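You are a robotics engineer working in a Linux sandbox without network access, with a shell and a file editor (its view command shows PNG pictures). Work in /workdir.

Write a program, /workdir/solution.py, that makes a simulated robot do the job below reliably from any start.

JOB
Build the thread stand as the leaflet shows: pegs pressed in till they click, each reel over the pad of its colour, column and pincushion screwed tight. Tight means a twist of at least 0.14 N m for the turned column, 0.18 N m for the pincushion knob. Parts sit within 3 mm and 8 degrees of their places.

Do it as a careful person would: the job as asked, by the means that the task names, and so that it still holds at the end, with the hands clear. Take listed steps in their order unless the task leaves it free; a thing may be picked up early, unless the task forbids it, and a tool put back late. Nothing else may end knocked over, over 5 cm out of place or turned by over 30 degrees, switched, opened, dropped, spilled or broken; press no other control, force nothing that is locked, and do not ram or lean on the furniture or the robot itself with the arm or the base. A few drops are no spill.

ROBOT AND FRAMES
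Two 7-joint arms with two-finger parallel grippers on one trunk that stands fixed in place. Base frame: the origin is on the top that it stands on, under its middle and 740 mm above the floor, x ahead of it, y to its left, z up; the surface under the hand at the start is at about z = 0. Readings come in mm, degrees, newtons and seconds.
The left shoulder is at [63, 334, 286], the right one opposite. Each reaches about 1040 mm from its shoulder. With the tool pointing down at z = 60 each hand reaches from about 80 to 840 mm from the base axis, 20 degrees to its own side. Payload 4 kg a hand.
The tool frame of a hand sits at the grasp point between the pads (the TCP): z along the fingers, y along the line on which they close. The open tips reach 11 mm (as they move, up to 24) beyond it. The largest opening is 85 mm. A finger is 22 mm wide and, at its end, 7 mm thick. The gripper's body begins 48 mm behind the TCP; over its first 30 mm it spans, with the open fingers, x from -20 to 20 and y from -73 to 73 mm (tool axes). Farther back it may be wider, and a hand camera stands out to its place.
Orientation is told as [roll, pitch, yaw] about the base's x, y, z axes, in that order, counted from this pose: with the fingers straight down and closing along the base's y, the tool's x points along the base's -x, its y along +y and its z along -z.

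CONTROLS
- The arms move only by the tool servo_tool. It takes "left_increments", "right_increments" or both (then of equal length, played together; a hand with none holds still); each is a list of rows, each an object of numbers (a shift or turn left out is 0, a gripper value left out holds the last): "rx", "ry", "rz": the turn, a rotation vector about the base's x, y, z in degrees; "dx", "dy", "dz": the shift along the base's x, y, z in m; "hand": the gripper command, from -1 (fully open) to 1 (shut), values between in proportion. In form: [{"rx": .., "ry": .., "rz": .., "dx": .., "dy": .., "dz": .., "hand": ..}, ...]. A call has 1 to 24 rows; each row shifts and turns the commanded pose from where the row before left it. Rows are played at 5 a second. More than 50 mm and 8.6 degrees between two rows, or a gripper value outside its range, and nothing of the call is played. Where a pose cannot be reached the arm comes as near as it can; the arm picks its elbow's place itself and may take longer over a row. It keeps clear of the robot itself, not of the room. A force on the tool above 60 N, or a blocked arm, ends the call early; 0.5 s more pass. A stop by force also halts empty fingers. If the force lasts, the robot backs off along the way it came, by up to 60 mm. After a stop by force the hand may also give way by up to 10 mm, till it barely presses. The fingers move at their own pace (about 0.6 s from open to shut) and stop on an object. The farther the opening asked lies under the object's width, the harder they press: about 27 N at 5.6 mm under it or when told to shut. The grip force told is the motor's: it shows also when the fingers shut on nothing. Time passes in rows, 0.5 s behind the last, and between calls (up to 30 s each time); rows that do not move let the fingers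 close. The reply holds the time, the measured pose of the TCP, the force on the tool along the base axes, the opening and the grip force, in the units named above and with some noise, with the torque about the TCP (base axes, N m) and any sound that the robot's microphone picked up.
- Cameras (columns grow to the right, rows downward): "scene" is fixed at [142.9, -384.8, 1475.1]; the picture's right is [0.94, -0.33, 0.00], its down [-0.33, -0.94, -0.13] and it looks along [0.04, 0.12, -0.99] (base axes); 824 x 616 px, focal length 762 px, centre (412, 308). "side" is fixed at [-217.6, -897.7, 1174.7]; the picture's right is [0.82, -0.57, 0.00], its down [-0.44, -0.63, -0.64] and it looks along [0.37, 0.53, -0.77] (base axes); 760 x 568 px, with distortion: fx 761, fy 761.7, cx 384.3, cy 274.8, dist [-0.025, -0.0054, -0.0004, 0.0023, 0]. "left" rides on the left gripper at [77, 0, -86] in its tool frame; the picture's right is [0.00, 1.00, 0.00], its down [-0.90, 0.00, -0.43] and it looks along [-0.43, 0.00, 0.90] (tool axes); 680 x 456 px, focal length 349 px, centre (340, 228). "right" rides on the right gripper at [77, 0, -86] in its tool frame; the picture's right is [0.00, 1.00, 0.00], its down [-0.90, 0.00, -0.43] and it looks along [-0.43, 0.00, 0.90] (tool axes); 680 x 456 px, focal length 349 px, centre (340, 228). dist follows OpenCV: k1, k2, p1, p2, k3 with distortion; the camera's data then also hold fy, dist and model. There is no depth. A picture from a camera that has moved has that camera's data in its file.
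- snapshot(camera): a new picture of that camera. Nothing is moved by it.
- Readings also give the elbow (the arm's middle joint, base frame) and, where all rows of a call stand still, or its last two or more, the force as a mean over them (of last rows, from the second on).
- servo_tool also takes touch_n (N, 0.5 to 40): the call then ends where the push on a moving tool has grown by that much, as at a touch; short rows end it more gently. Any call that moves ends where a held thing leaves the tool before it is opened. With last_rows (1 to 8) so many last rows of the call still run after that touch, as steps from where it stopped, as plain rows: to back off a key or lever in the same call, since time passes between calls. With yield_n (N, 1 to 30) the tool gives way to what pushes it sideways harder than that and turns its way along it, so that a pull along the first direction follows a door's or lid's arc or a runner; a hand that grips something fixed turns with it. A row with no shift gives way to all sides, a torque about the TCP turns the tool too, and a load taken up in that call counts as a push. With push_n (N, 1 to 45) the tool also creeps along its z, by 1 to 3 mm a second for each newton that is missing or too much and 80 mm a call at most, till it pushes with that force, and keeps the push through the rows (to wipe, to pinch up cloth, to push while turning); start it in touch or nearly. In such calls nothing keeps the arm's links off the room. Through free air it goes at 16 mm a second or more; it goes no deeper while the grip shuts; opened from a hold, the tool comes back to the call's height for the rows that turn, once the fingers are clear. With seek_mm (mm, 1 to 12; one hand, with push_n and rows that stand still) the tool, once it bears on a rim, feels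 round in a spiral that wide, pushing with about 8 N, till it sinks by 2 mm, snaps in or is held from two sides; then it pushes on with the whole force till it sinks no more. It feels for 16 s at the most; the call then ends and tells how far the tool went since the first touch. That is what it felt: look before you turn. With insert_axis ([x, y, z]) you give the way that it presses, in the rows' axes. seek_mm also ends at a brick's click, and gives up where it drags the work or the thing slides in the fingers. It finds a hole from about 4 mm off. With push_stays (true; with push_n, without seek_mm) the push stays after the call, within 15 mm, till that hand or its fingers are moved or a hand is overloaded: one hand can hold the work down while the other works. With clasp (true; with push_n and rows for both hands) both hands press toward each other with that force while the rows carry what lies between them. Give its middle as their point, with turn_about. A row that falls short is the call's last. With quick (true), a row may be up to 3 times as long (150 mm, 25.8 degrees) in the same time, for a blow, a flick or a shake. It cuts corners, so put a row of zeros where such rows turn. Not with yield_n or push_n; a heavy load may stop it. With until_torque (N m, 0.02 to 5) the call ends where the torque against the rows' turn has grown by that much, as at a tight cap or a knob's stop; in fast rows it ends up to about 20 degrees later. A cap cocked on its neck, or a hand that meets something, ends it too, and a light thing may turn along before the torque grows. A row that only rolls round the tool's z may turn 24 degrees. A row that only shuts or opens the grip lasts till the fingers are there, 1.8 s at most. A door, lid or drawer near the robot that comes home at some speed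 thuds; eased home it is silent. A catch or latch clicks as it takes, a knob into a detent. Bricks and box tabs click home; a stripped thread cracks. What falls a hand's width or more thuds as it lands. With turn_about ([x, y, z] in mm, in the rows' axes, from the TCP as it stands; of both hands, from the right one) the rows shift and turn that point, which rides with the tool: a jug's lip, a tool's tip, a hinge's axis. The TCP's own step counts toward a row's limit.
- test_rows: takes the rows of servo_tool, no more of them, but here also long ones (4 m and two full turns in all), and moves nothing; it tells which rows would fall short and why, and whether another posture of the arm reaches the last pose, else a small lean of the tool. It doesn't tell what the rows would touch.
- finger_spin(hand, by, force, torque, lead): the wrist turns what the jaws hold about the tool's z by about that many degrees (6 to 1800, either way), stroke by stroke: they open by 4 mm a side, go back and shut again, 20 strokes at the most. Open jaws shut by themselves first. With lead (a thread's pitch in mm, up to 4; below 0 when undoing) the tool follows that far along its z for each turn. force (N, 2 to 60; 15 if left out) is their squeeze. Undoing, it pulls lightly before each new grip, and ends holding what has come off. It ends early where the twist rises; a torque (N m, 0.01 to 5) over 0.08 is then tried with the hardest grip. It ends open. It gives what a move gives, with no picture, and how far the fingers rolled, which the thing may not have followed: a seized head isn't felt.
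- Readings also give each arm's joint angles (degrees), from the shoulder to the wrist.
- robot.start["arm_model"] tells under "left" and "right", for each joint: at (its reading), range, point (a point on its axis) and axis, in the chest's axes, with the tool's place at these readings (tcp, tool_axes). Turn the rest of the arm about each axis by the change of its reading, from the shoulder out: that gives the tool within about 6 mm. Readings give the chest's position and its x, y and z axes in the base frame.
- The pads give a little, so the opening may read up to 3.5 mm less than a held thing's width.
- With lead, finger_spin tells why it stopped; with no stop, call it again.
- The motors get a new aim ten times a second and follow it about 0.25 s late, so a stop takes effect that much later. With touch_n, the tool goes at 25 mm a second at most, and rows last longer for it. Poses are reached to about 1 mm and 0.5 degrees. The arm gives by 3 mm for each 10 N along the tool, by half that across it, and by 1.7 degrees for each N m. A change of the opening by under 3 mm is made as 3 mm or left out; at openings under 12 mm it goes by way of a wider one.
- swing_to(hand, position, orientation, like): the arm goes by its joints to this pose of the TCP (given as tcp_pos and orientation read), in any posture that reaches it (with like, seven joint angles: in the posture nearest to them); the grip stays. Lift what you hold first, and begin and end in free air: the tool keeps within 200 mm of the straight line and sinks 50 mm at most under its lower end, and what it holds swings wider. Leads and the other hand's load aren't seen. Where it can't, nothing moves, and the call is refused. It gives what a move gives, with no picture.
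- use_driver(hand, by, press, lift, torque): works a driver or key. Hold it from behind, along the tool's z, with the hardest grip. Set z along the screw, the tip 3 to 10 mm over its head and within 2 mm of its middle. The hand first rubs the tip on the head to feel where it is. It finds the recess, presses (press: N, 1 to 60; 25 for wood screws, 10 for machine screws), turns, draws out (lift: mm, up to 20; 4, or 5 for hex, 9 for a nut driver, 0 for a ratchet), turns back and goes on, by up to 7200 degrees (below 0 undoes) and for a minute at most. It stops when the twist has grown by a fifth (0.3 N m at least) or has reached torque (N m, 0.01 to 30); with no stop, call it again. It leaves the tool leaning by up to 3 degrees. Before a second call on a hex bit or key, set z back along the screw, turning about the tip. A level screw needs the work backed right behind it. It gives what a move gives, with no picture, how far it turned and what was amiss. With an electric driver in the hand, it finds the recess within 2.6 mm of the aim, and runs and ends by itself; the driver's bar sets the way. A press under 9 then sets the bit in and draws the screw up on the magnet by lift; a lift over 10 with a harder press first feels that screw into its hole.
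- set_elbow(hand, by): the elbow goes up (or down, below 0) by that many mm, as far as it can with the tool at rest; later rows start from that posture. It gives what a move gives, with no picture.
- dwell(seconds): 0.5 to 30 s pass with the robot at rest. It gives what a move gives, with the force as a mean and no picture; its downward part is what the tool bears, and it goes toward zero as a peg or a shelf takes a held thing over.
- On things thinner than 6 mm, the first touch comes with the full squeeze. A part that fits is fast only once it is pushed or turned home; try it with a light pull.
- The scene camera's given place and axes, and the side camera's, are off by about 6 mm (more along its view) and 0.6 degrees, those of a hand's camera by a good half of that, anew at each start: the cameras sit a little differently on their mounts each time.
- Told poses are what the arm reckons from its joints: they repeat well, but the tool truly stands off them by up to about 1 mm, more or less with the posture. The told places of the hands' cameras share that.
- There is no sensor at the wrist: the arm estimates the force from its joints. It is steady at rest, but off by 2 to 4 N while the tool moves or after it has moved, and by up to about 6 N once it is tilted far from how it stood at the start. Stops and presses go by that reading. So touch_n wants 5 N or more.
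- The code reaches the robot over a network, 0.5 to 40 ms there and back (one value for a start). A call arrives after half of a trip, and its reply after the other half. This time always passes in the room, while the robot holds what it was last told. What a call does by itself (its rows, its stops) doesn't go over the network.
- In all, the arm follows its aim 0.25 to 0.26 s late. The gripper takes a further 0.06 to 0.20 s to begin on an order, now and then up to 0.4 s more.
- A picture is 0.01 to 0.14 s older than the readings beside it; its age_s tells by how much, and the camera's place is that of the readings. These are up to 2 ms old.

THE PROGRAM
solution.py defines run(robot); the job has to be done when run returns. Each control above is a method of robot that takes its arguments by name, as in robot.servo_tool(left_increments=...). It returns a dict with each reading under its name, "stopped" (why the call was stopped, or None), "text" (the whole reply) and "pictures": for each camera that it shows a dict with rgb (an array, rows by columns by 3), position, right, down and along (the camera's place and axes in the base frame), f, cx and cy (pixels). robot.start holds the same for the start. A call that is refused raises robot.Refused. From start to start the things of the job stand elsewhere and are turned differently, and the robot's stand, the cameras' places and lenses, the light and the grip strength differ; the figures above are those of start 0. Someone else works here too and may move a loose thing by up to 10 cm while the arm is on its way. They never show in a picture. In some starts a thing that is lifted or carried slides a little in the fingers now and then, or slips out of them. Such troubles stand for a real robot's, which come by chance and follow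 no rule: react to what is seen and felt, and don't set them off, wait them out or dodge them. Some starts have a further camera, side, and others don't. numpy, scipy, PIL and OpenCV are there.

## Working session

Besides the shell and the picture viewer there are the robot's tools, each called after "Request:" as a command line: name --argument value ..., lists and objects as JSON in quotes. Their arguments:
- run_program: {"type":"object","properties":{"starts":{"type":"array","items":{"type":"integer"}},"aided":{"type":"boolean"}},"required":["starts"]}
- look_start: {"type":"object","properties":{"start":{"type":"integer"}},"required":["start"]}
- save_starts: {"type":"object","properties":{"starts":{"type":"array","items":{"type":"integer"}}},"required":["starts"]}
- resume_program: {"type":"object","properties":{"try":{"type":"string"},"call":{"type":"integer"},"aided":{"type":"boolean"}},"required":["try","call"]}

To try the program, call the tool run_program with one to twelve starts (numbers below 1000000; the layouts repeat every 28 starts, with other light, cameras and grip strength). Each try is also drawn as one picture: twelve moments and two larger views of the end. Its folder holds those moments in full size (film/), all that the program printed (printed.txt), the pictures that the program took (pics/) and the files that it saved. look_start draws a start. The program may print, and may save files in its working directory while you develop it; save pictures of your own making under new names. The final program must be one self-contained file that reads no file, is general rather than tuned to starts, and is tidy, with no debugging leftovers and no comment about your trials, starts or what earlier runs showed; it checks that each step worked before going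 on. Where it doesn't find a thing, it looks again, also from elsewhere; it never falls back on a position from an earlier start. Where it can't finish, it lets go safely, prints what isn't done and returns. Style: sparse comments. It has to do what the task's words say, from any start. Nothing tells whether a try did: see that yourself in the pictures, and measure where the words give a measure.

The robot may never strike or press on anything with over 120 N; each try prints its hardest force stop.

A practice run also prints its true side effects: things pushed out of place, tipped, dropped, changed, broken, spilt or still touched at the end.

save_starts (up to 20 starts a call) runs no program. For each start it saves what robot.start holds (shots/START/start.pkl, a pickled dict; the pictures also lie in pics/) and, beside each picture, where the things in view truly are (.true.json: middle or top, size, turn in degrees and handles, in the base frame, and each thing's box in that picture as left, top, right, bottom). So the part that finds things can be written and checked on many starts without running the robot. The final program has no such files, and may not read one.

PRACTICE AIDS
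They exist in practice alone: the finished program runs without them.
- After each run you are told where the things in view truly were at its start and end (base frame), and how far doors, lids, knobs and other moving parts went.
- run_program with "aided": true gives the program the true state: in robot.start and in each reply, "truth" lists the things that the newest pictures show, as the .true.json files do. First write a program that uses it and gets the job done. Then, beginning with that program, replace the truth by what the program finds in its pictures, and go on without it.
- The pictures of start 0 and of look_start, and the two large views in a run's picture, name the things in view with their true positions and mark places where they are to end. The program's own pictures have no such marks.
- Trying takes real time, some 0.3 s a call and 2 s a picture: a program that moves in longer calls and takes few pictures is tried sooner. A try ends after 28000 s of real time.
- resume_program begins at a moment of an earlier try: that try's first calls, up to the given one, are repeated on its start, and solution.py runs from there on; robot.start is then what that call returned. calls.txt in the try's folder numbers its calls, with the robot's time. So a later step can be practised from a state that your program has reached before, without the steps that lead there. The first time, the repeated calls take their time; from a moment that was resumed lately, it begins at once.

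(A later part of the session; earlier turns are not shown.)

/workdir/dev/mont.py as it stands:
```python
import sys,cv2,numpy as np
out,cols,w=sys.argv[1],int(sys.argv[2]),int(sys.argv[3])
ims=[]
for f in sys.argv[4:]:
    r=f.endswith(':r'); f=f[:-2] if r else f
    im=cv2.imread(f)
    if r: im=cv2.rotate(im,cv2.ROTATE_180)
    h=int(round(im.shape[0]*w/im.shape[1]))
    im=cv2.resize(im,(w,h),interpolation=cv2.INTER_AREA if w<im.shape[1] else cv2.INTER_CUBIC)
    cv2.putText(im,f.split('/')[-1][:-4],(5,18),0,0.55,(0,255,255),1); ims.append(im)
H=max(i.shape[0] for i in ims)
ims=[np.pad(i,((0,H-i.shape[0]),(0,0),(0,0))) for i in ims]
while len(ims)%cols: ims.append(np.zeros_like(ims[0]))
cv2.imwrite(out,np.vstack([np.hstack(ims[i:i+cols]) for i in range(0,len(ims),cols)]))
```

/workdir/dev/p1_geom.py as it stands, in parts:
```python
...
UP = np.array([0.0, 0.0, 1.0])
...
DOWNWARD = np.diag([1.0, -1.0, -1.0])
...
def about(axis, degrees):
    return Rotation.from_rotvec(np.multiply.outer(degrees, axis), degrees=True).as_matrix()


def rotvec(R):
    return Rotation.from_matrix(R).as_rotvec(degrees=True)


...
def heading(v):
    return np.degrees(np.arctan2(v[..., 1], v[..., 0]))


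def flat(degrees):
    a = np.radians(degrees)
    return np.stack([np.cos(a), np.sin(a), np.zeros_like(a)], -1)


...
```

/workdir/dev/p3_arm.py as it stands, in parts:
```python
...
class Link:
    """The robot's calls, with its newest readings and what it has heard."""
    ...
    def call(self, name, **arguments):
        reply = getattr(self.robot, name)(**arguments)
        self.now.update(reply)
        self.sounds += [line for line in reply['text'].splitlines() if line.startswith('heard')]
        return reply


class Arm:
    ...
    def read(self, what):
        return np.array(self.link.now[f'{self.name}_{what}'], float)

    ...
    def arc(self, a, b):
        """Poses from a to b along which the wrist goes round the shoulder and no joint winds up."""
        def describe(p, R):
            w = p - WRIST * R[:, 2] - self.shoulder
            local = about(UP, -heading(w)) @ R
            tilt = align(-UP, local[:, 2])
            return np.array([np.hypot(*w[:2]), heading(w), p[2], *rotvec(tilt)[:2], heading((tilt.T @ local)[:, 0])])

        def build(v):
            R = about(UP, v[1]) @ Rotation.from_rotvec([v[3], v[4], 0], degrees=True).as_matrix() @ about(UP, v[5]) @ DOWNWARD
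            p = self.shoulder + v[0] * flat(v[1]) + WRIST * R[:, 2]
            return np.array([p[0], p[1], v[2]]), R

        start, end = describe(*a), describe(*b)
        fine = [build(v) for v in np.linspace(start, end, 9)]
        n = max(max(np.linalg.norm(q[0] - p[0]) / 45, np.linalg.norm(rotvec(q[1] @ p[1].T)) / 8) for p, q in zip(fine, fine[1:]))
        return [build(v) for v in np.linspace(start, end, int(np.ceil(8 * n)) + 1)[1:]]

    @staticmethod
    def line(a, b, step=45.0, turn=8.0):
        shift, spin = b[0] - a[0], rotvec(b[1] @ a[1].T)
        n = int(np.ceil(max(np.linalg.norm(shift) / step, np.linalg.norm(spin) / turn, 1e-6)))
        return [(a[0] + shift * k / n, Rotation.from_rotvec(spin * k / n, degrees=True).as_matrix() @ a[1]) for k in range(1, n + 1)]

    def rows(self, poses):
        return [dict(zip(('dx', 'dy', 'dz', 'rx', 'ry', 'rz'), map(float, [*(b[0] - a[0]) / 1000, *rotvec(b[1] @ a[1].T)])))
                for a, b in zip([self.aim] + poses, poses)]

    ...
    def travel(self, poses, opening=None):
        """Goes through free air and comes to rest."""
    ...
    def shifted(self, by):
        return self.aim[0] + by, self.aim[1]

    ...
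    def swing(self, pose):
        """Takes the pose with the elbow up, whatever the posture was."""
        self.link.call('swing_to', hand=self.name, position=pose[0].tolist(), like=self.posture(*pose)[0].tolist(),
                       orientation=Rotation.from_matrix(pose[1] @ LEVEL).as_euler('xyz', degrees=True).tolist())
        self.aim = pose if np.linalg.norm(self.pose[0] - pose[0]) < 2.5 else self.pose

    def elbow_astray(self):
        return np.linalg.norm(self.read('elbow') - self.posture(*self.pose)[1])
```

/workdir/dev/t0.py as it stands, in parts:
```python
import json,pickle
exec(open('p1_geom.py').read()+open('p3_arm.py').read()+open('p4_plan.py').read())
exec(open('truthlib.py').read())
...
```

View /workdir/runs/008_start10/film.png

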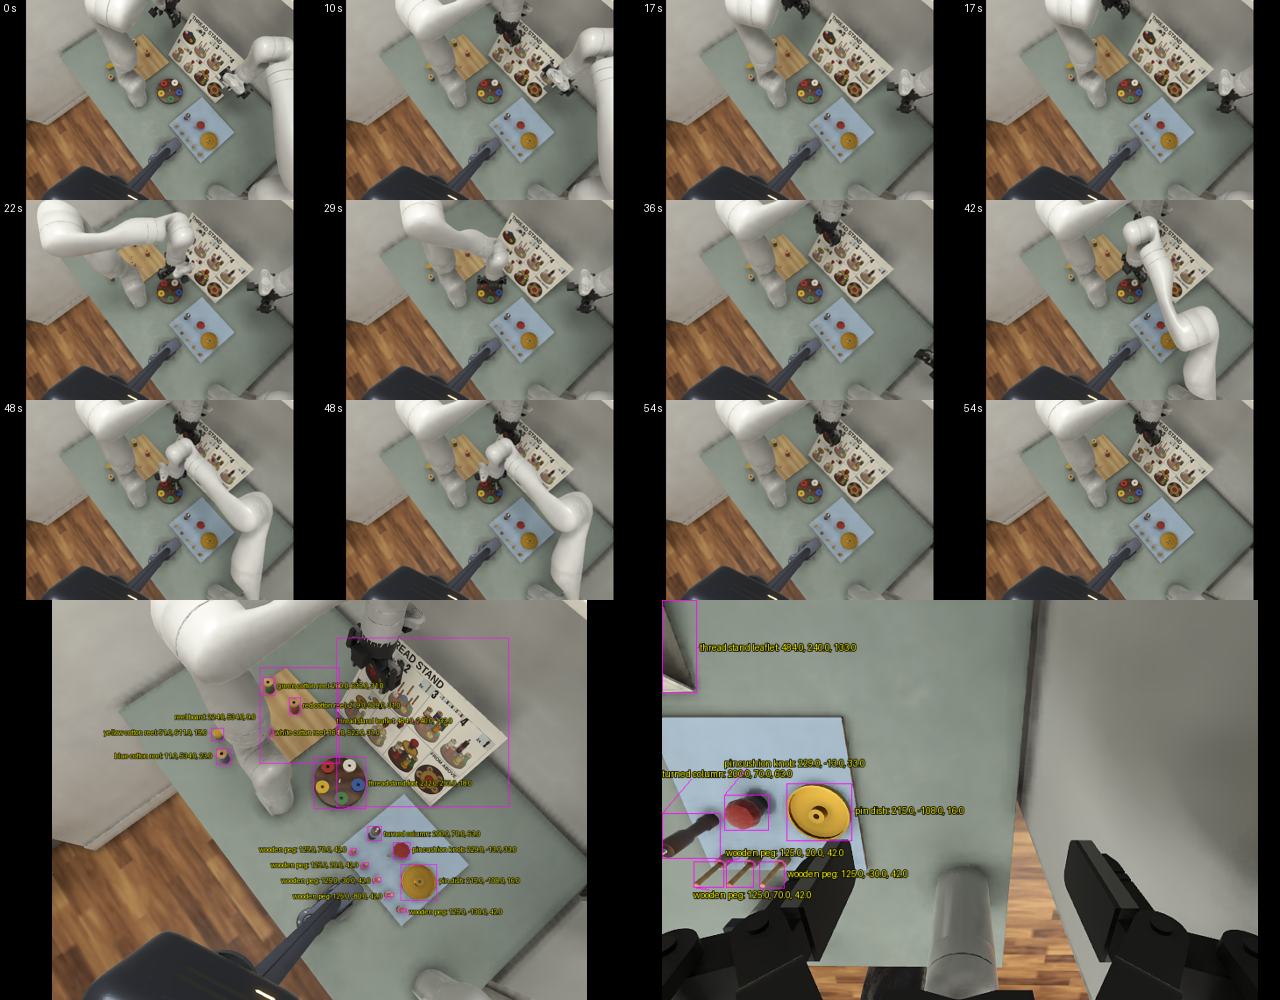

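```bash
cd /workdir; cat runs/008_start10/calls.txt | head -14; ls runs/008_start10/film; python3 dev/mont.py my/m1.png 2 800 shots/10/pics/000_side.png shots/24/pics/000_side.png shots/38/pics/000_side.png shots/38/pics/000_scene.png
```

```text
1 1.0 s servo_tool
2 1.9 s servo_tool
3 10.4 s swing_to
4 10.5 s snapshot
5 13.6 s swing_to
6 13.6 s snapshot
7 14.8 s servo_tool
8 14.8 s snapshot
9 16.7 s servo_tool
10 16.7 s snapshot
11 18.6 s servo_tool
12 18.6 s snapshot
13 21.9 s servo_tool
14 23.3 s servo_tool
00_0s.png
01_10s.png
02_17s.png
03_17s.png
04_22s.png
05_29s.png
06_36s.png
07_42s.png
08_48s.png
09_48s.png
10_54s.png
11_54s.png
```

View /workdir/my/m1.png

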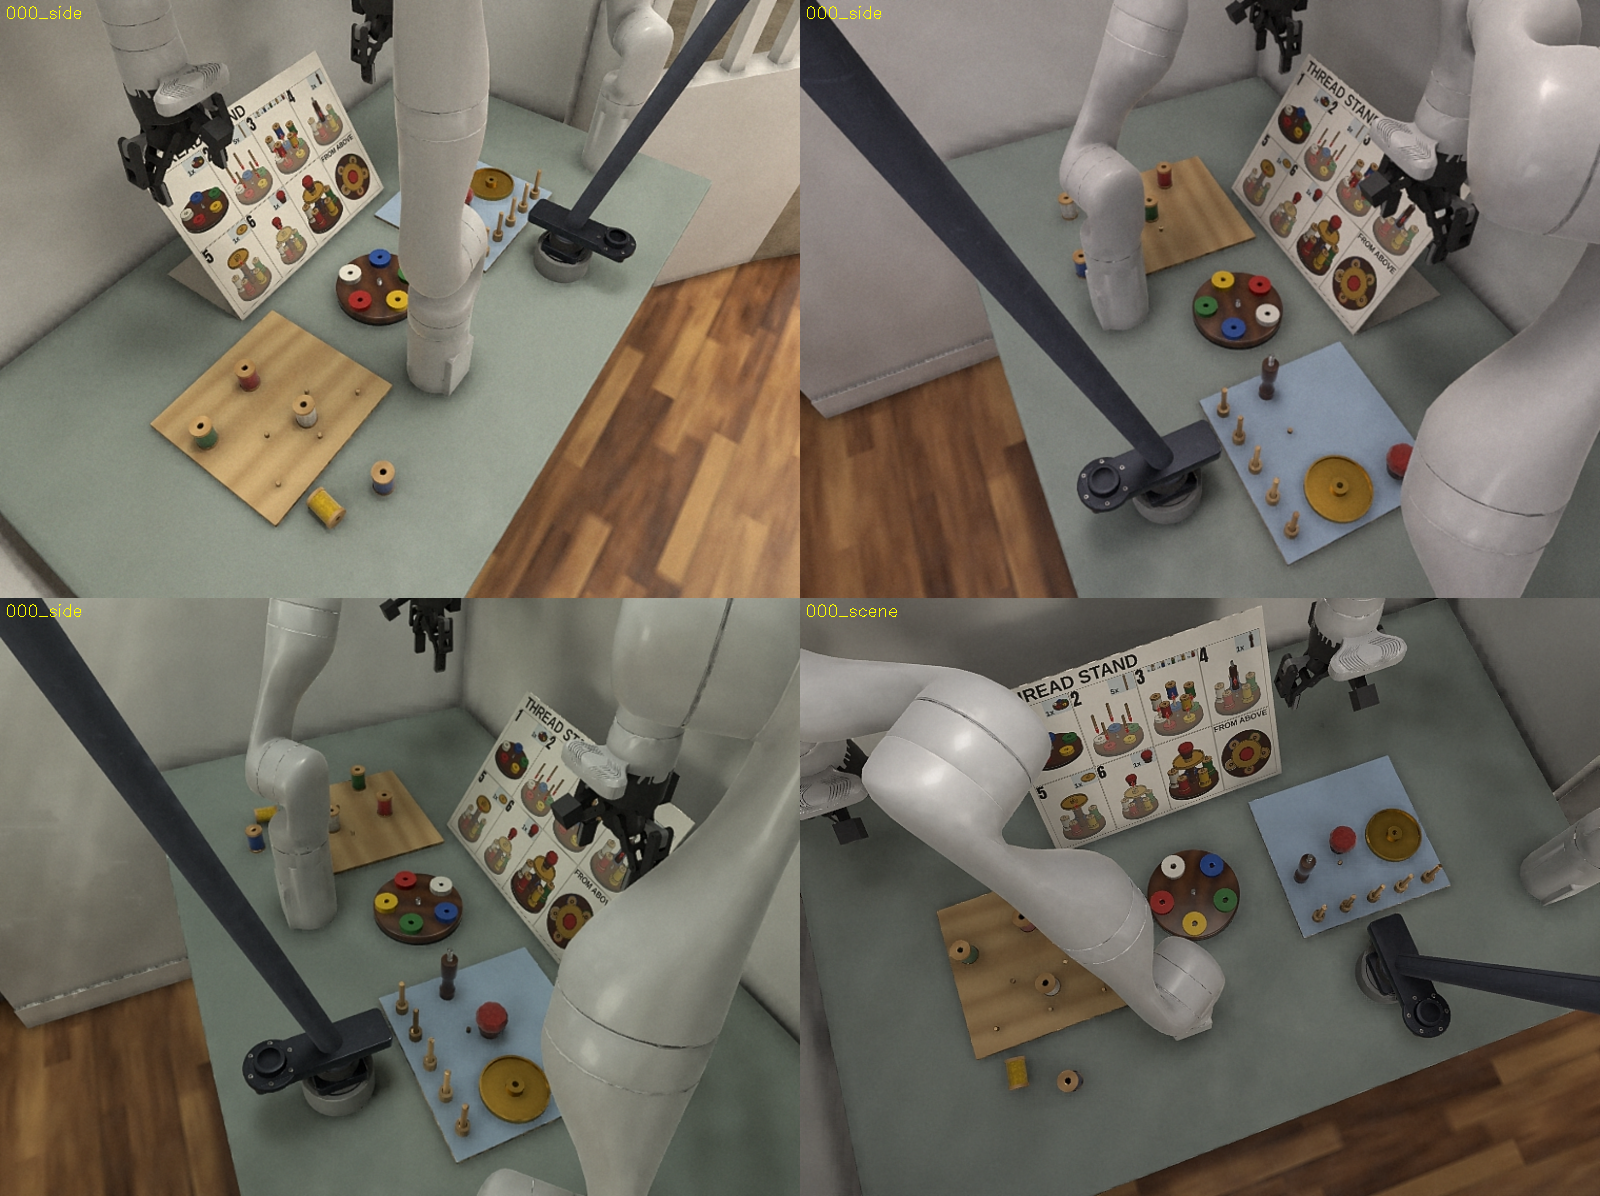

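```bash
cd /workdir; ls runs/008_start10/pics | head -40 | tr '\n' ' '; python3 dev/mont.py my/m1.png 3 640 $(ls runs/008_start10/pics/*.png | grep -v 000_ | sed 's/$/:r/')
```

```text
000_left.json 000_left.png 000_right.json 000_right.png 000_scene.json 000_scene.png 000_side.json 000_side.png 005_left.json 005_left.png 007_right.json 007_right.png 009_left.json 009_left.png 012_left.json 012_left.png 014_left.json 014_left.png 018_left.json 018_left.png 020_left.json 020_left.png 023_left.json 023_left.png 028_right.json 028_right.png 030_right.json 030_right.png 034_right.json 034_right.png 036_right.json 036_right.png 039_right.json 039_right.png 
```

View /workdir/my/m1.png

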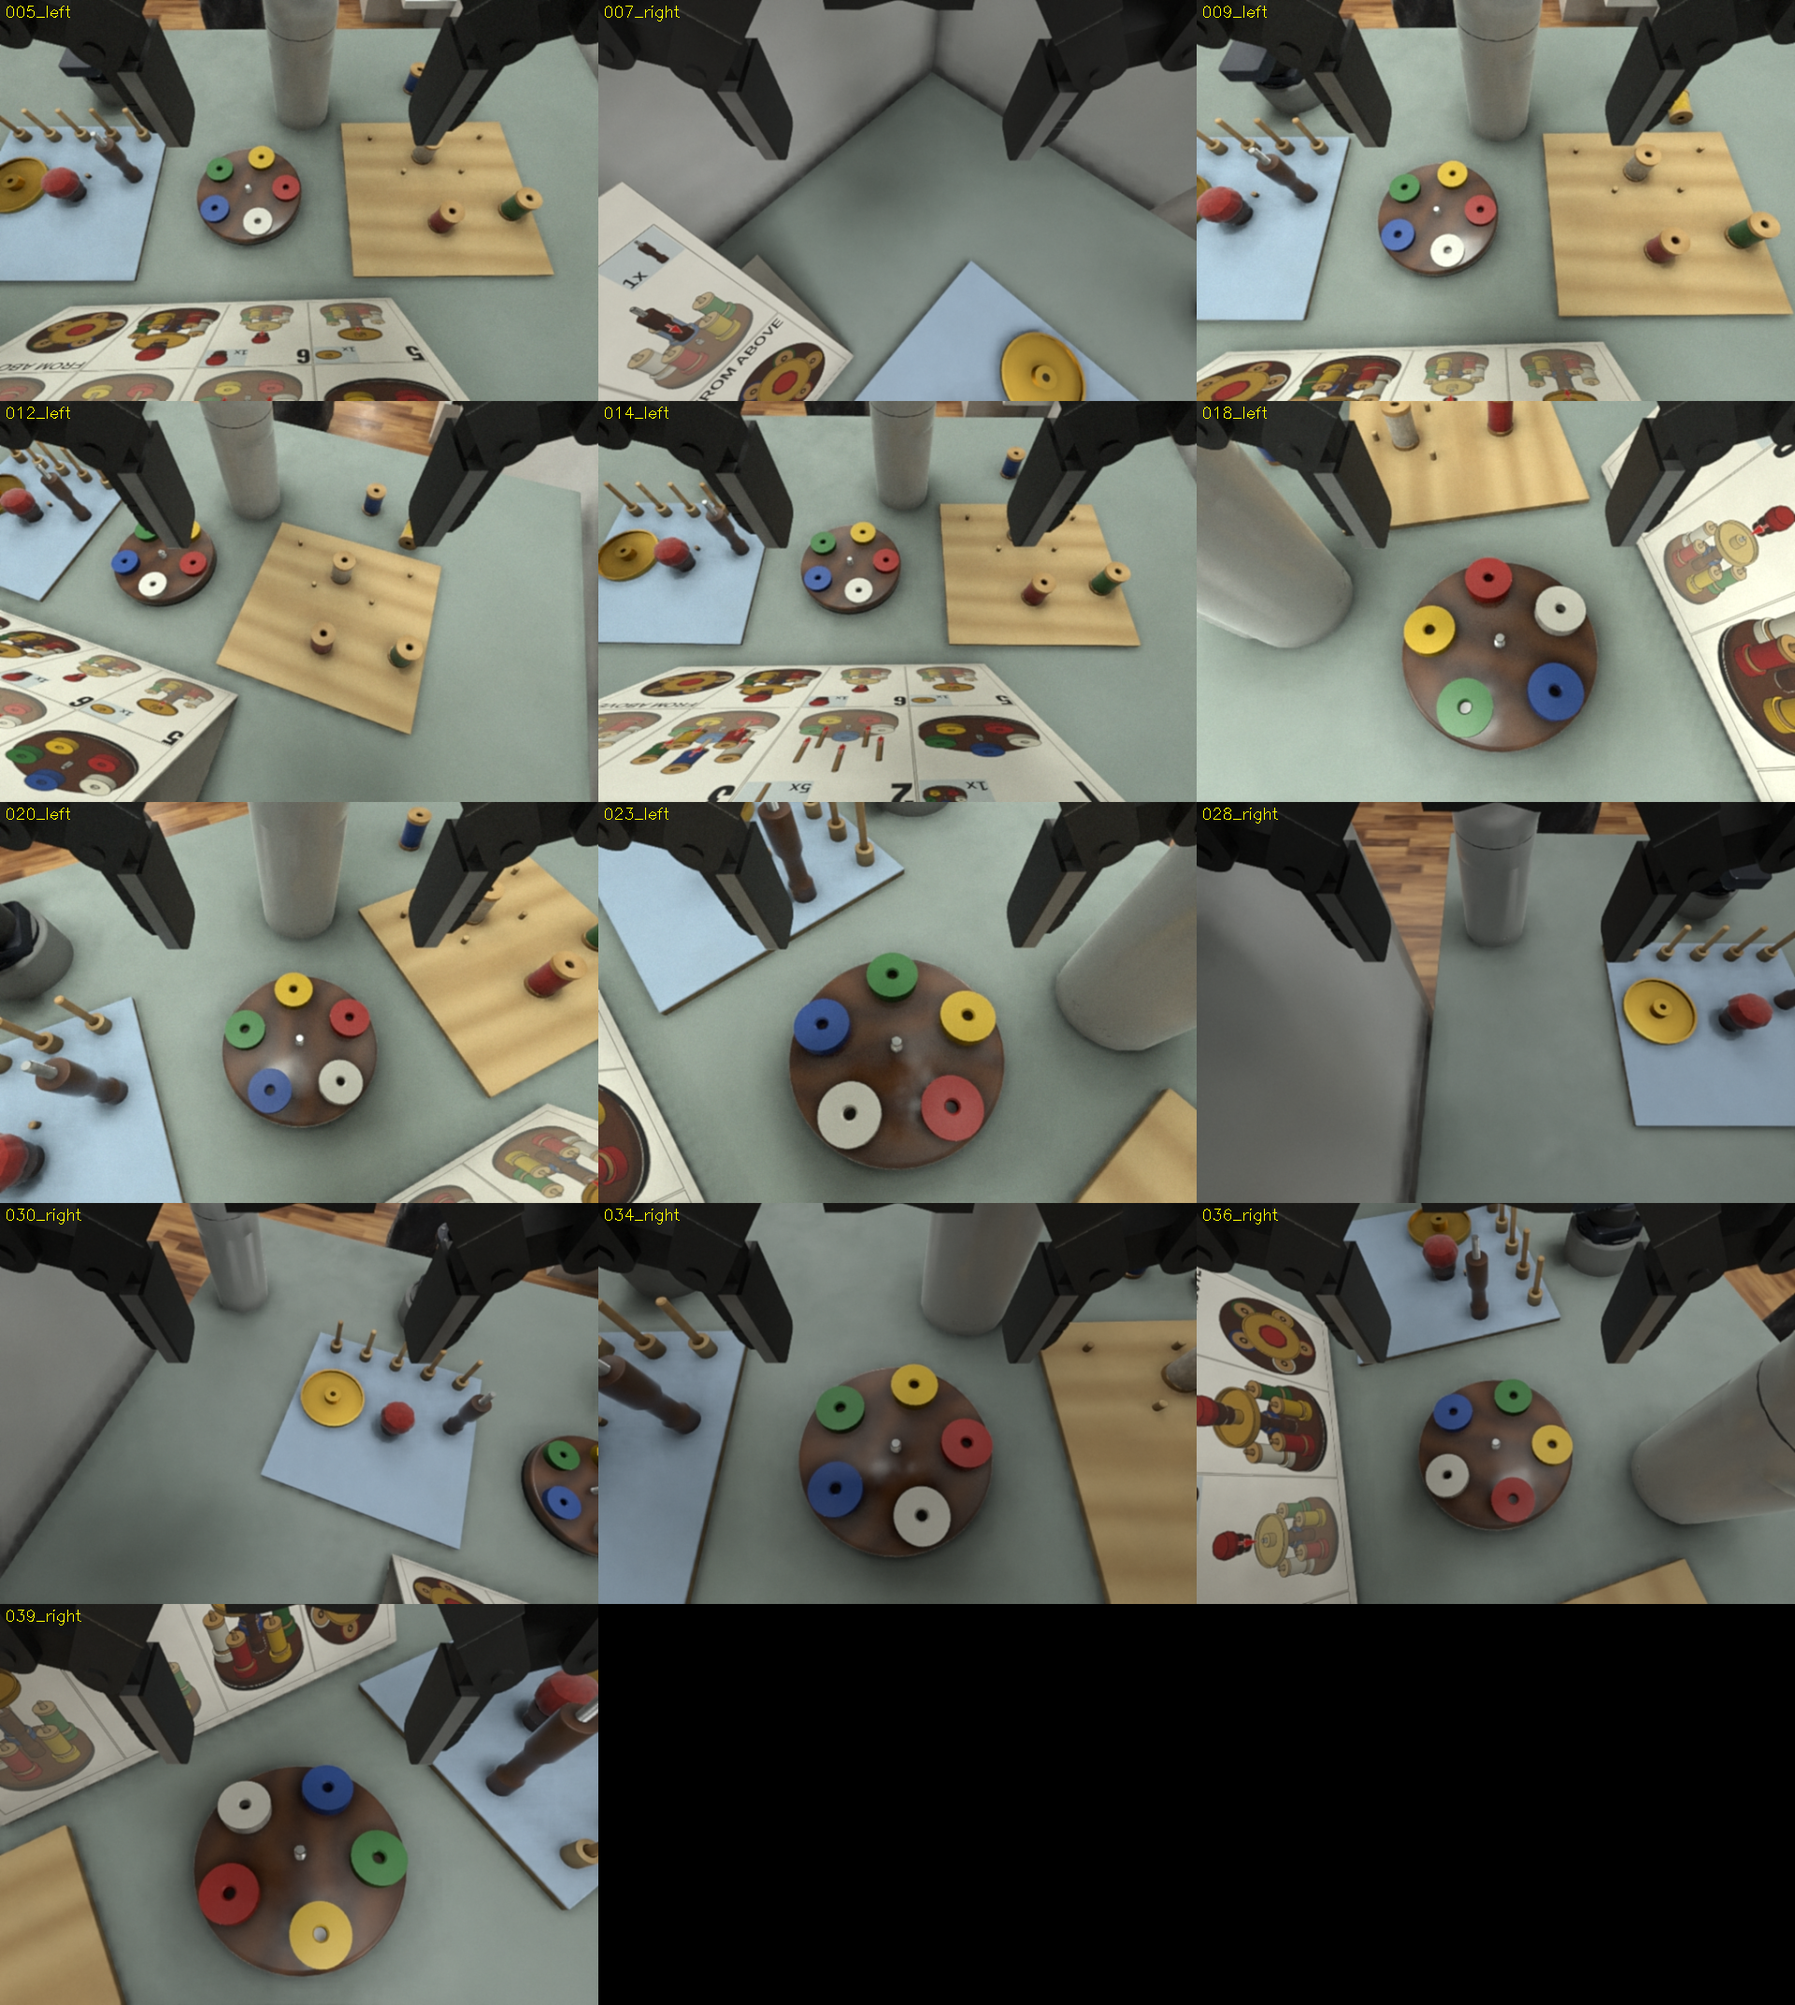

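```bash
cd /workdir/dev; python3 - <<'E'
s=open('p3_arm.py').read()
old=s[s.index("        start, end = describe(*a), describe(*b)"):s.index("    @staticmethod\n    def line")]
new='''        def between(t):
            v = start + (end - start) * t
            half = np.radians(np.clip(end[1] - start[1], -170, 170)) / 2
            v[0] = max(v[0] * np.cos(half) / np.cos((2 * t - 1) * half), min(v[0], 280))
            return build(v)

        start, end = describe(*a), describe(*b)
        fine = [between(t) for t in np.linspace(0, 1, 13)]
        n = max(max(np.linalg.norm(q[0] - p[0]) / 45, np.linalg.norm(rotvec(q[1] @ p[1].T)) / 8) for p, q in zip(fine, fine[1:]))
        return [between(t) for t in np.linspace(0, 1, int(np.ceil(12 * n)) + 1)[1:]]

'''
open('p3_arm.py','w').write(s.replace(old,new))
E
cat > s1.py <<'E'

import pickle
def run(robot):
    np.set_printoptions(precision=1, suppress=True, linewidth=200)
    link = Link(robot); arms = [Arm(link, 'left'), Arm(link, 'right')]
    truth, shots = {}, []
    def upright(x, y, z, cam):
        return np.array([x, y, z], float), about(UP, cam) @ DOWNWARD
    def snap(arm, tag):
        o = link.call('snapshot', camera=arm.name)
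        for t in o['truth']: truth[t['name']] = t
        pic = o['pictures'][arm.name]
        shots.append(dict(tag=tag, hand=arm.name, pose=arm.pose, opening=float(arm.read('width')), truth=o['truth'],
                          png=cv2.imencode('.png', pic['rgb'][:, :, ::-1])[1], cam={k: v for k, v in pic.items() if k != 'rgb'}))
        if tag == 'A': print(link.now['time_s'], arm.name, tag, arm.pose[0], arm.read('joint angles'), 'astray %.0f' % arm.elbow_astray())
    def go(arm, pose):
        try:
            arm.travel(arm.arc(arm.aim, pose))
        except Trouble as e:
            print('TROUBLE', e, pose[0], arm.pose[0])
    for t in robot.start['truth']: truth[t['name']] = t
    for arm in sorted(arms, key=lambda a: -a.side * a.pose[0][1]):
        rest = upright(360, arm.side * 280, 310, 0)
        p, R = arm.aim
        arm.travel(arm.line(arm.aim, (np.array([min(p[0], 370), p[1], 310]), R)))
        turn = heading(rest[0] - arm.shoulder) - heading(arm.aim[0] - arm.shoulder)
        go(arm, (rest[0], about(UP, turn) @ R))
        arm.swing(rest)
        snap(arm, 'A')
    for arm in arms:
        s = arm.side
        by = truth['thread stand board']['centre'][1] if 'thread stand board' in truth else truth['turned column']['centre'][1] - 100
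        views = [('C', upright(305, s * 280, 300, 0))]
        if s * (by + (530 if s > 0 else 0)) > 300: views += [('D', upright(340, s * 500, 310, s * 15)), ('E', upright(200, s * 560, 310, s * 10))]
        views += [('B', upright(360, s * 90, 310, -s * 15)), ('G', upright(230, s * 90, 310, -s * 15))]
        foot = np.array(truth['thread stand foot']['centre']) * [1, 1, 0]
        az = heading(foot - arm.shoulder)
        for k, (roll, z, back) in enumerate([(0, 230, -20), (-75, 170, 0), (75, 150, 10)]):
            views.append((f'F{k}', upright(*(foot - back * flat(az + roll))[:2], z, az + roll)))
        for tag, pose in views:
            go(arm, pose)
            snap(arm, tag)
        arm.travel(arm.line(arm.aim, arm.shifted(UP * 120)))
        go(arm, upright(300, s * 330 if s * by > -100 else s * 300, 310, 0) if s < 0 else upright(300, 330 if by < -200 else 560, 310, 0))
    pickle.dump(dict(shots=shots, start={k: v for k, v in robot.start.items() if k != 'pictures'}), open('shots.pkl', 'wb'))
    print('done', link.now['time_s'])
E
cat p1_geom.py p3_arm.py s1.py > ../solution.py
```

```text
(no output)
```

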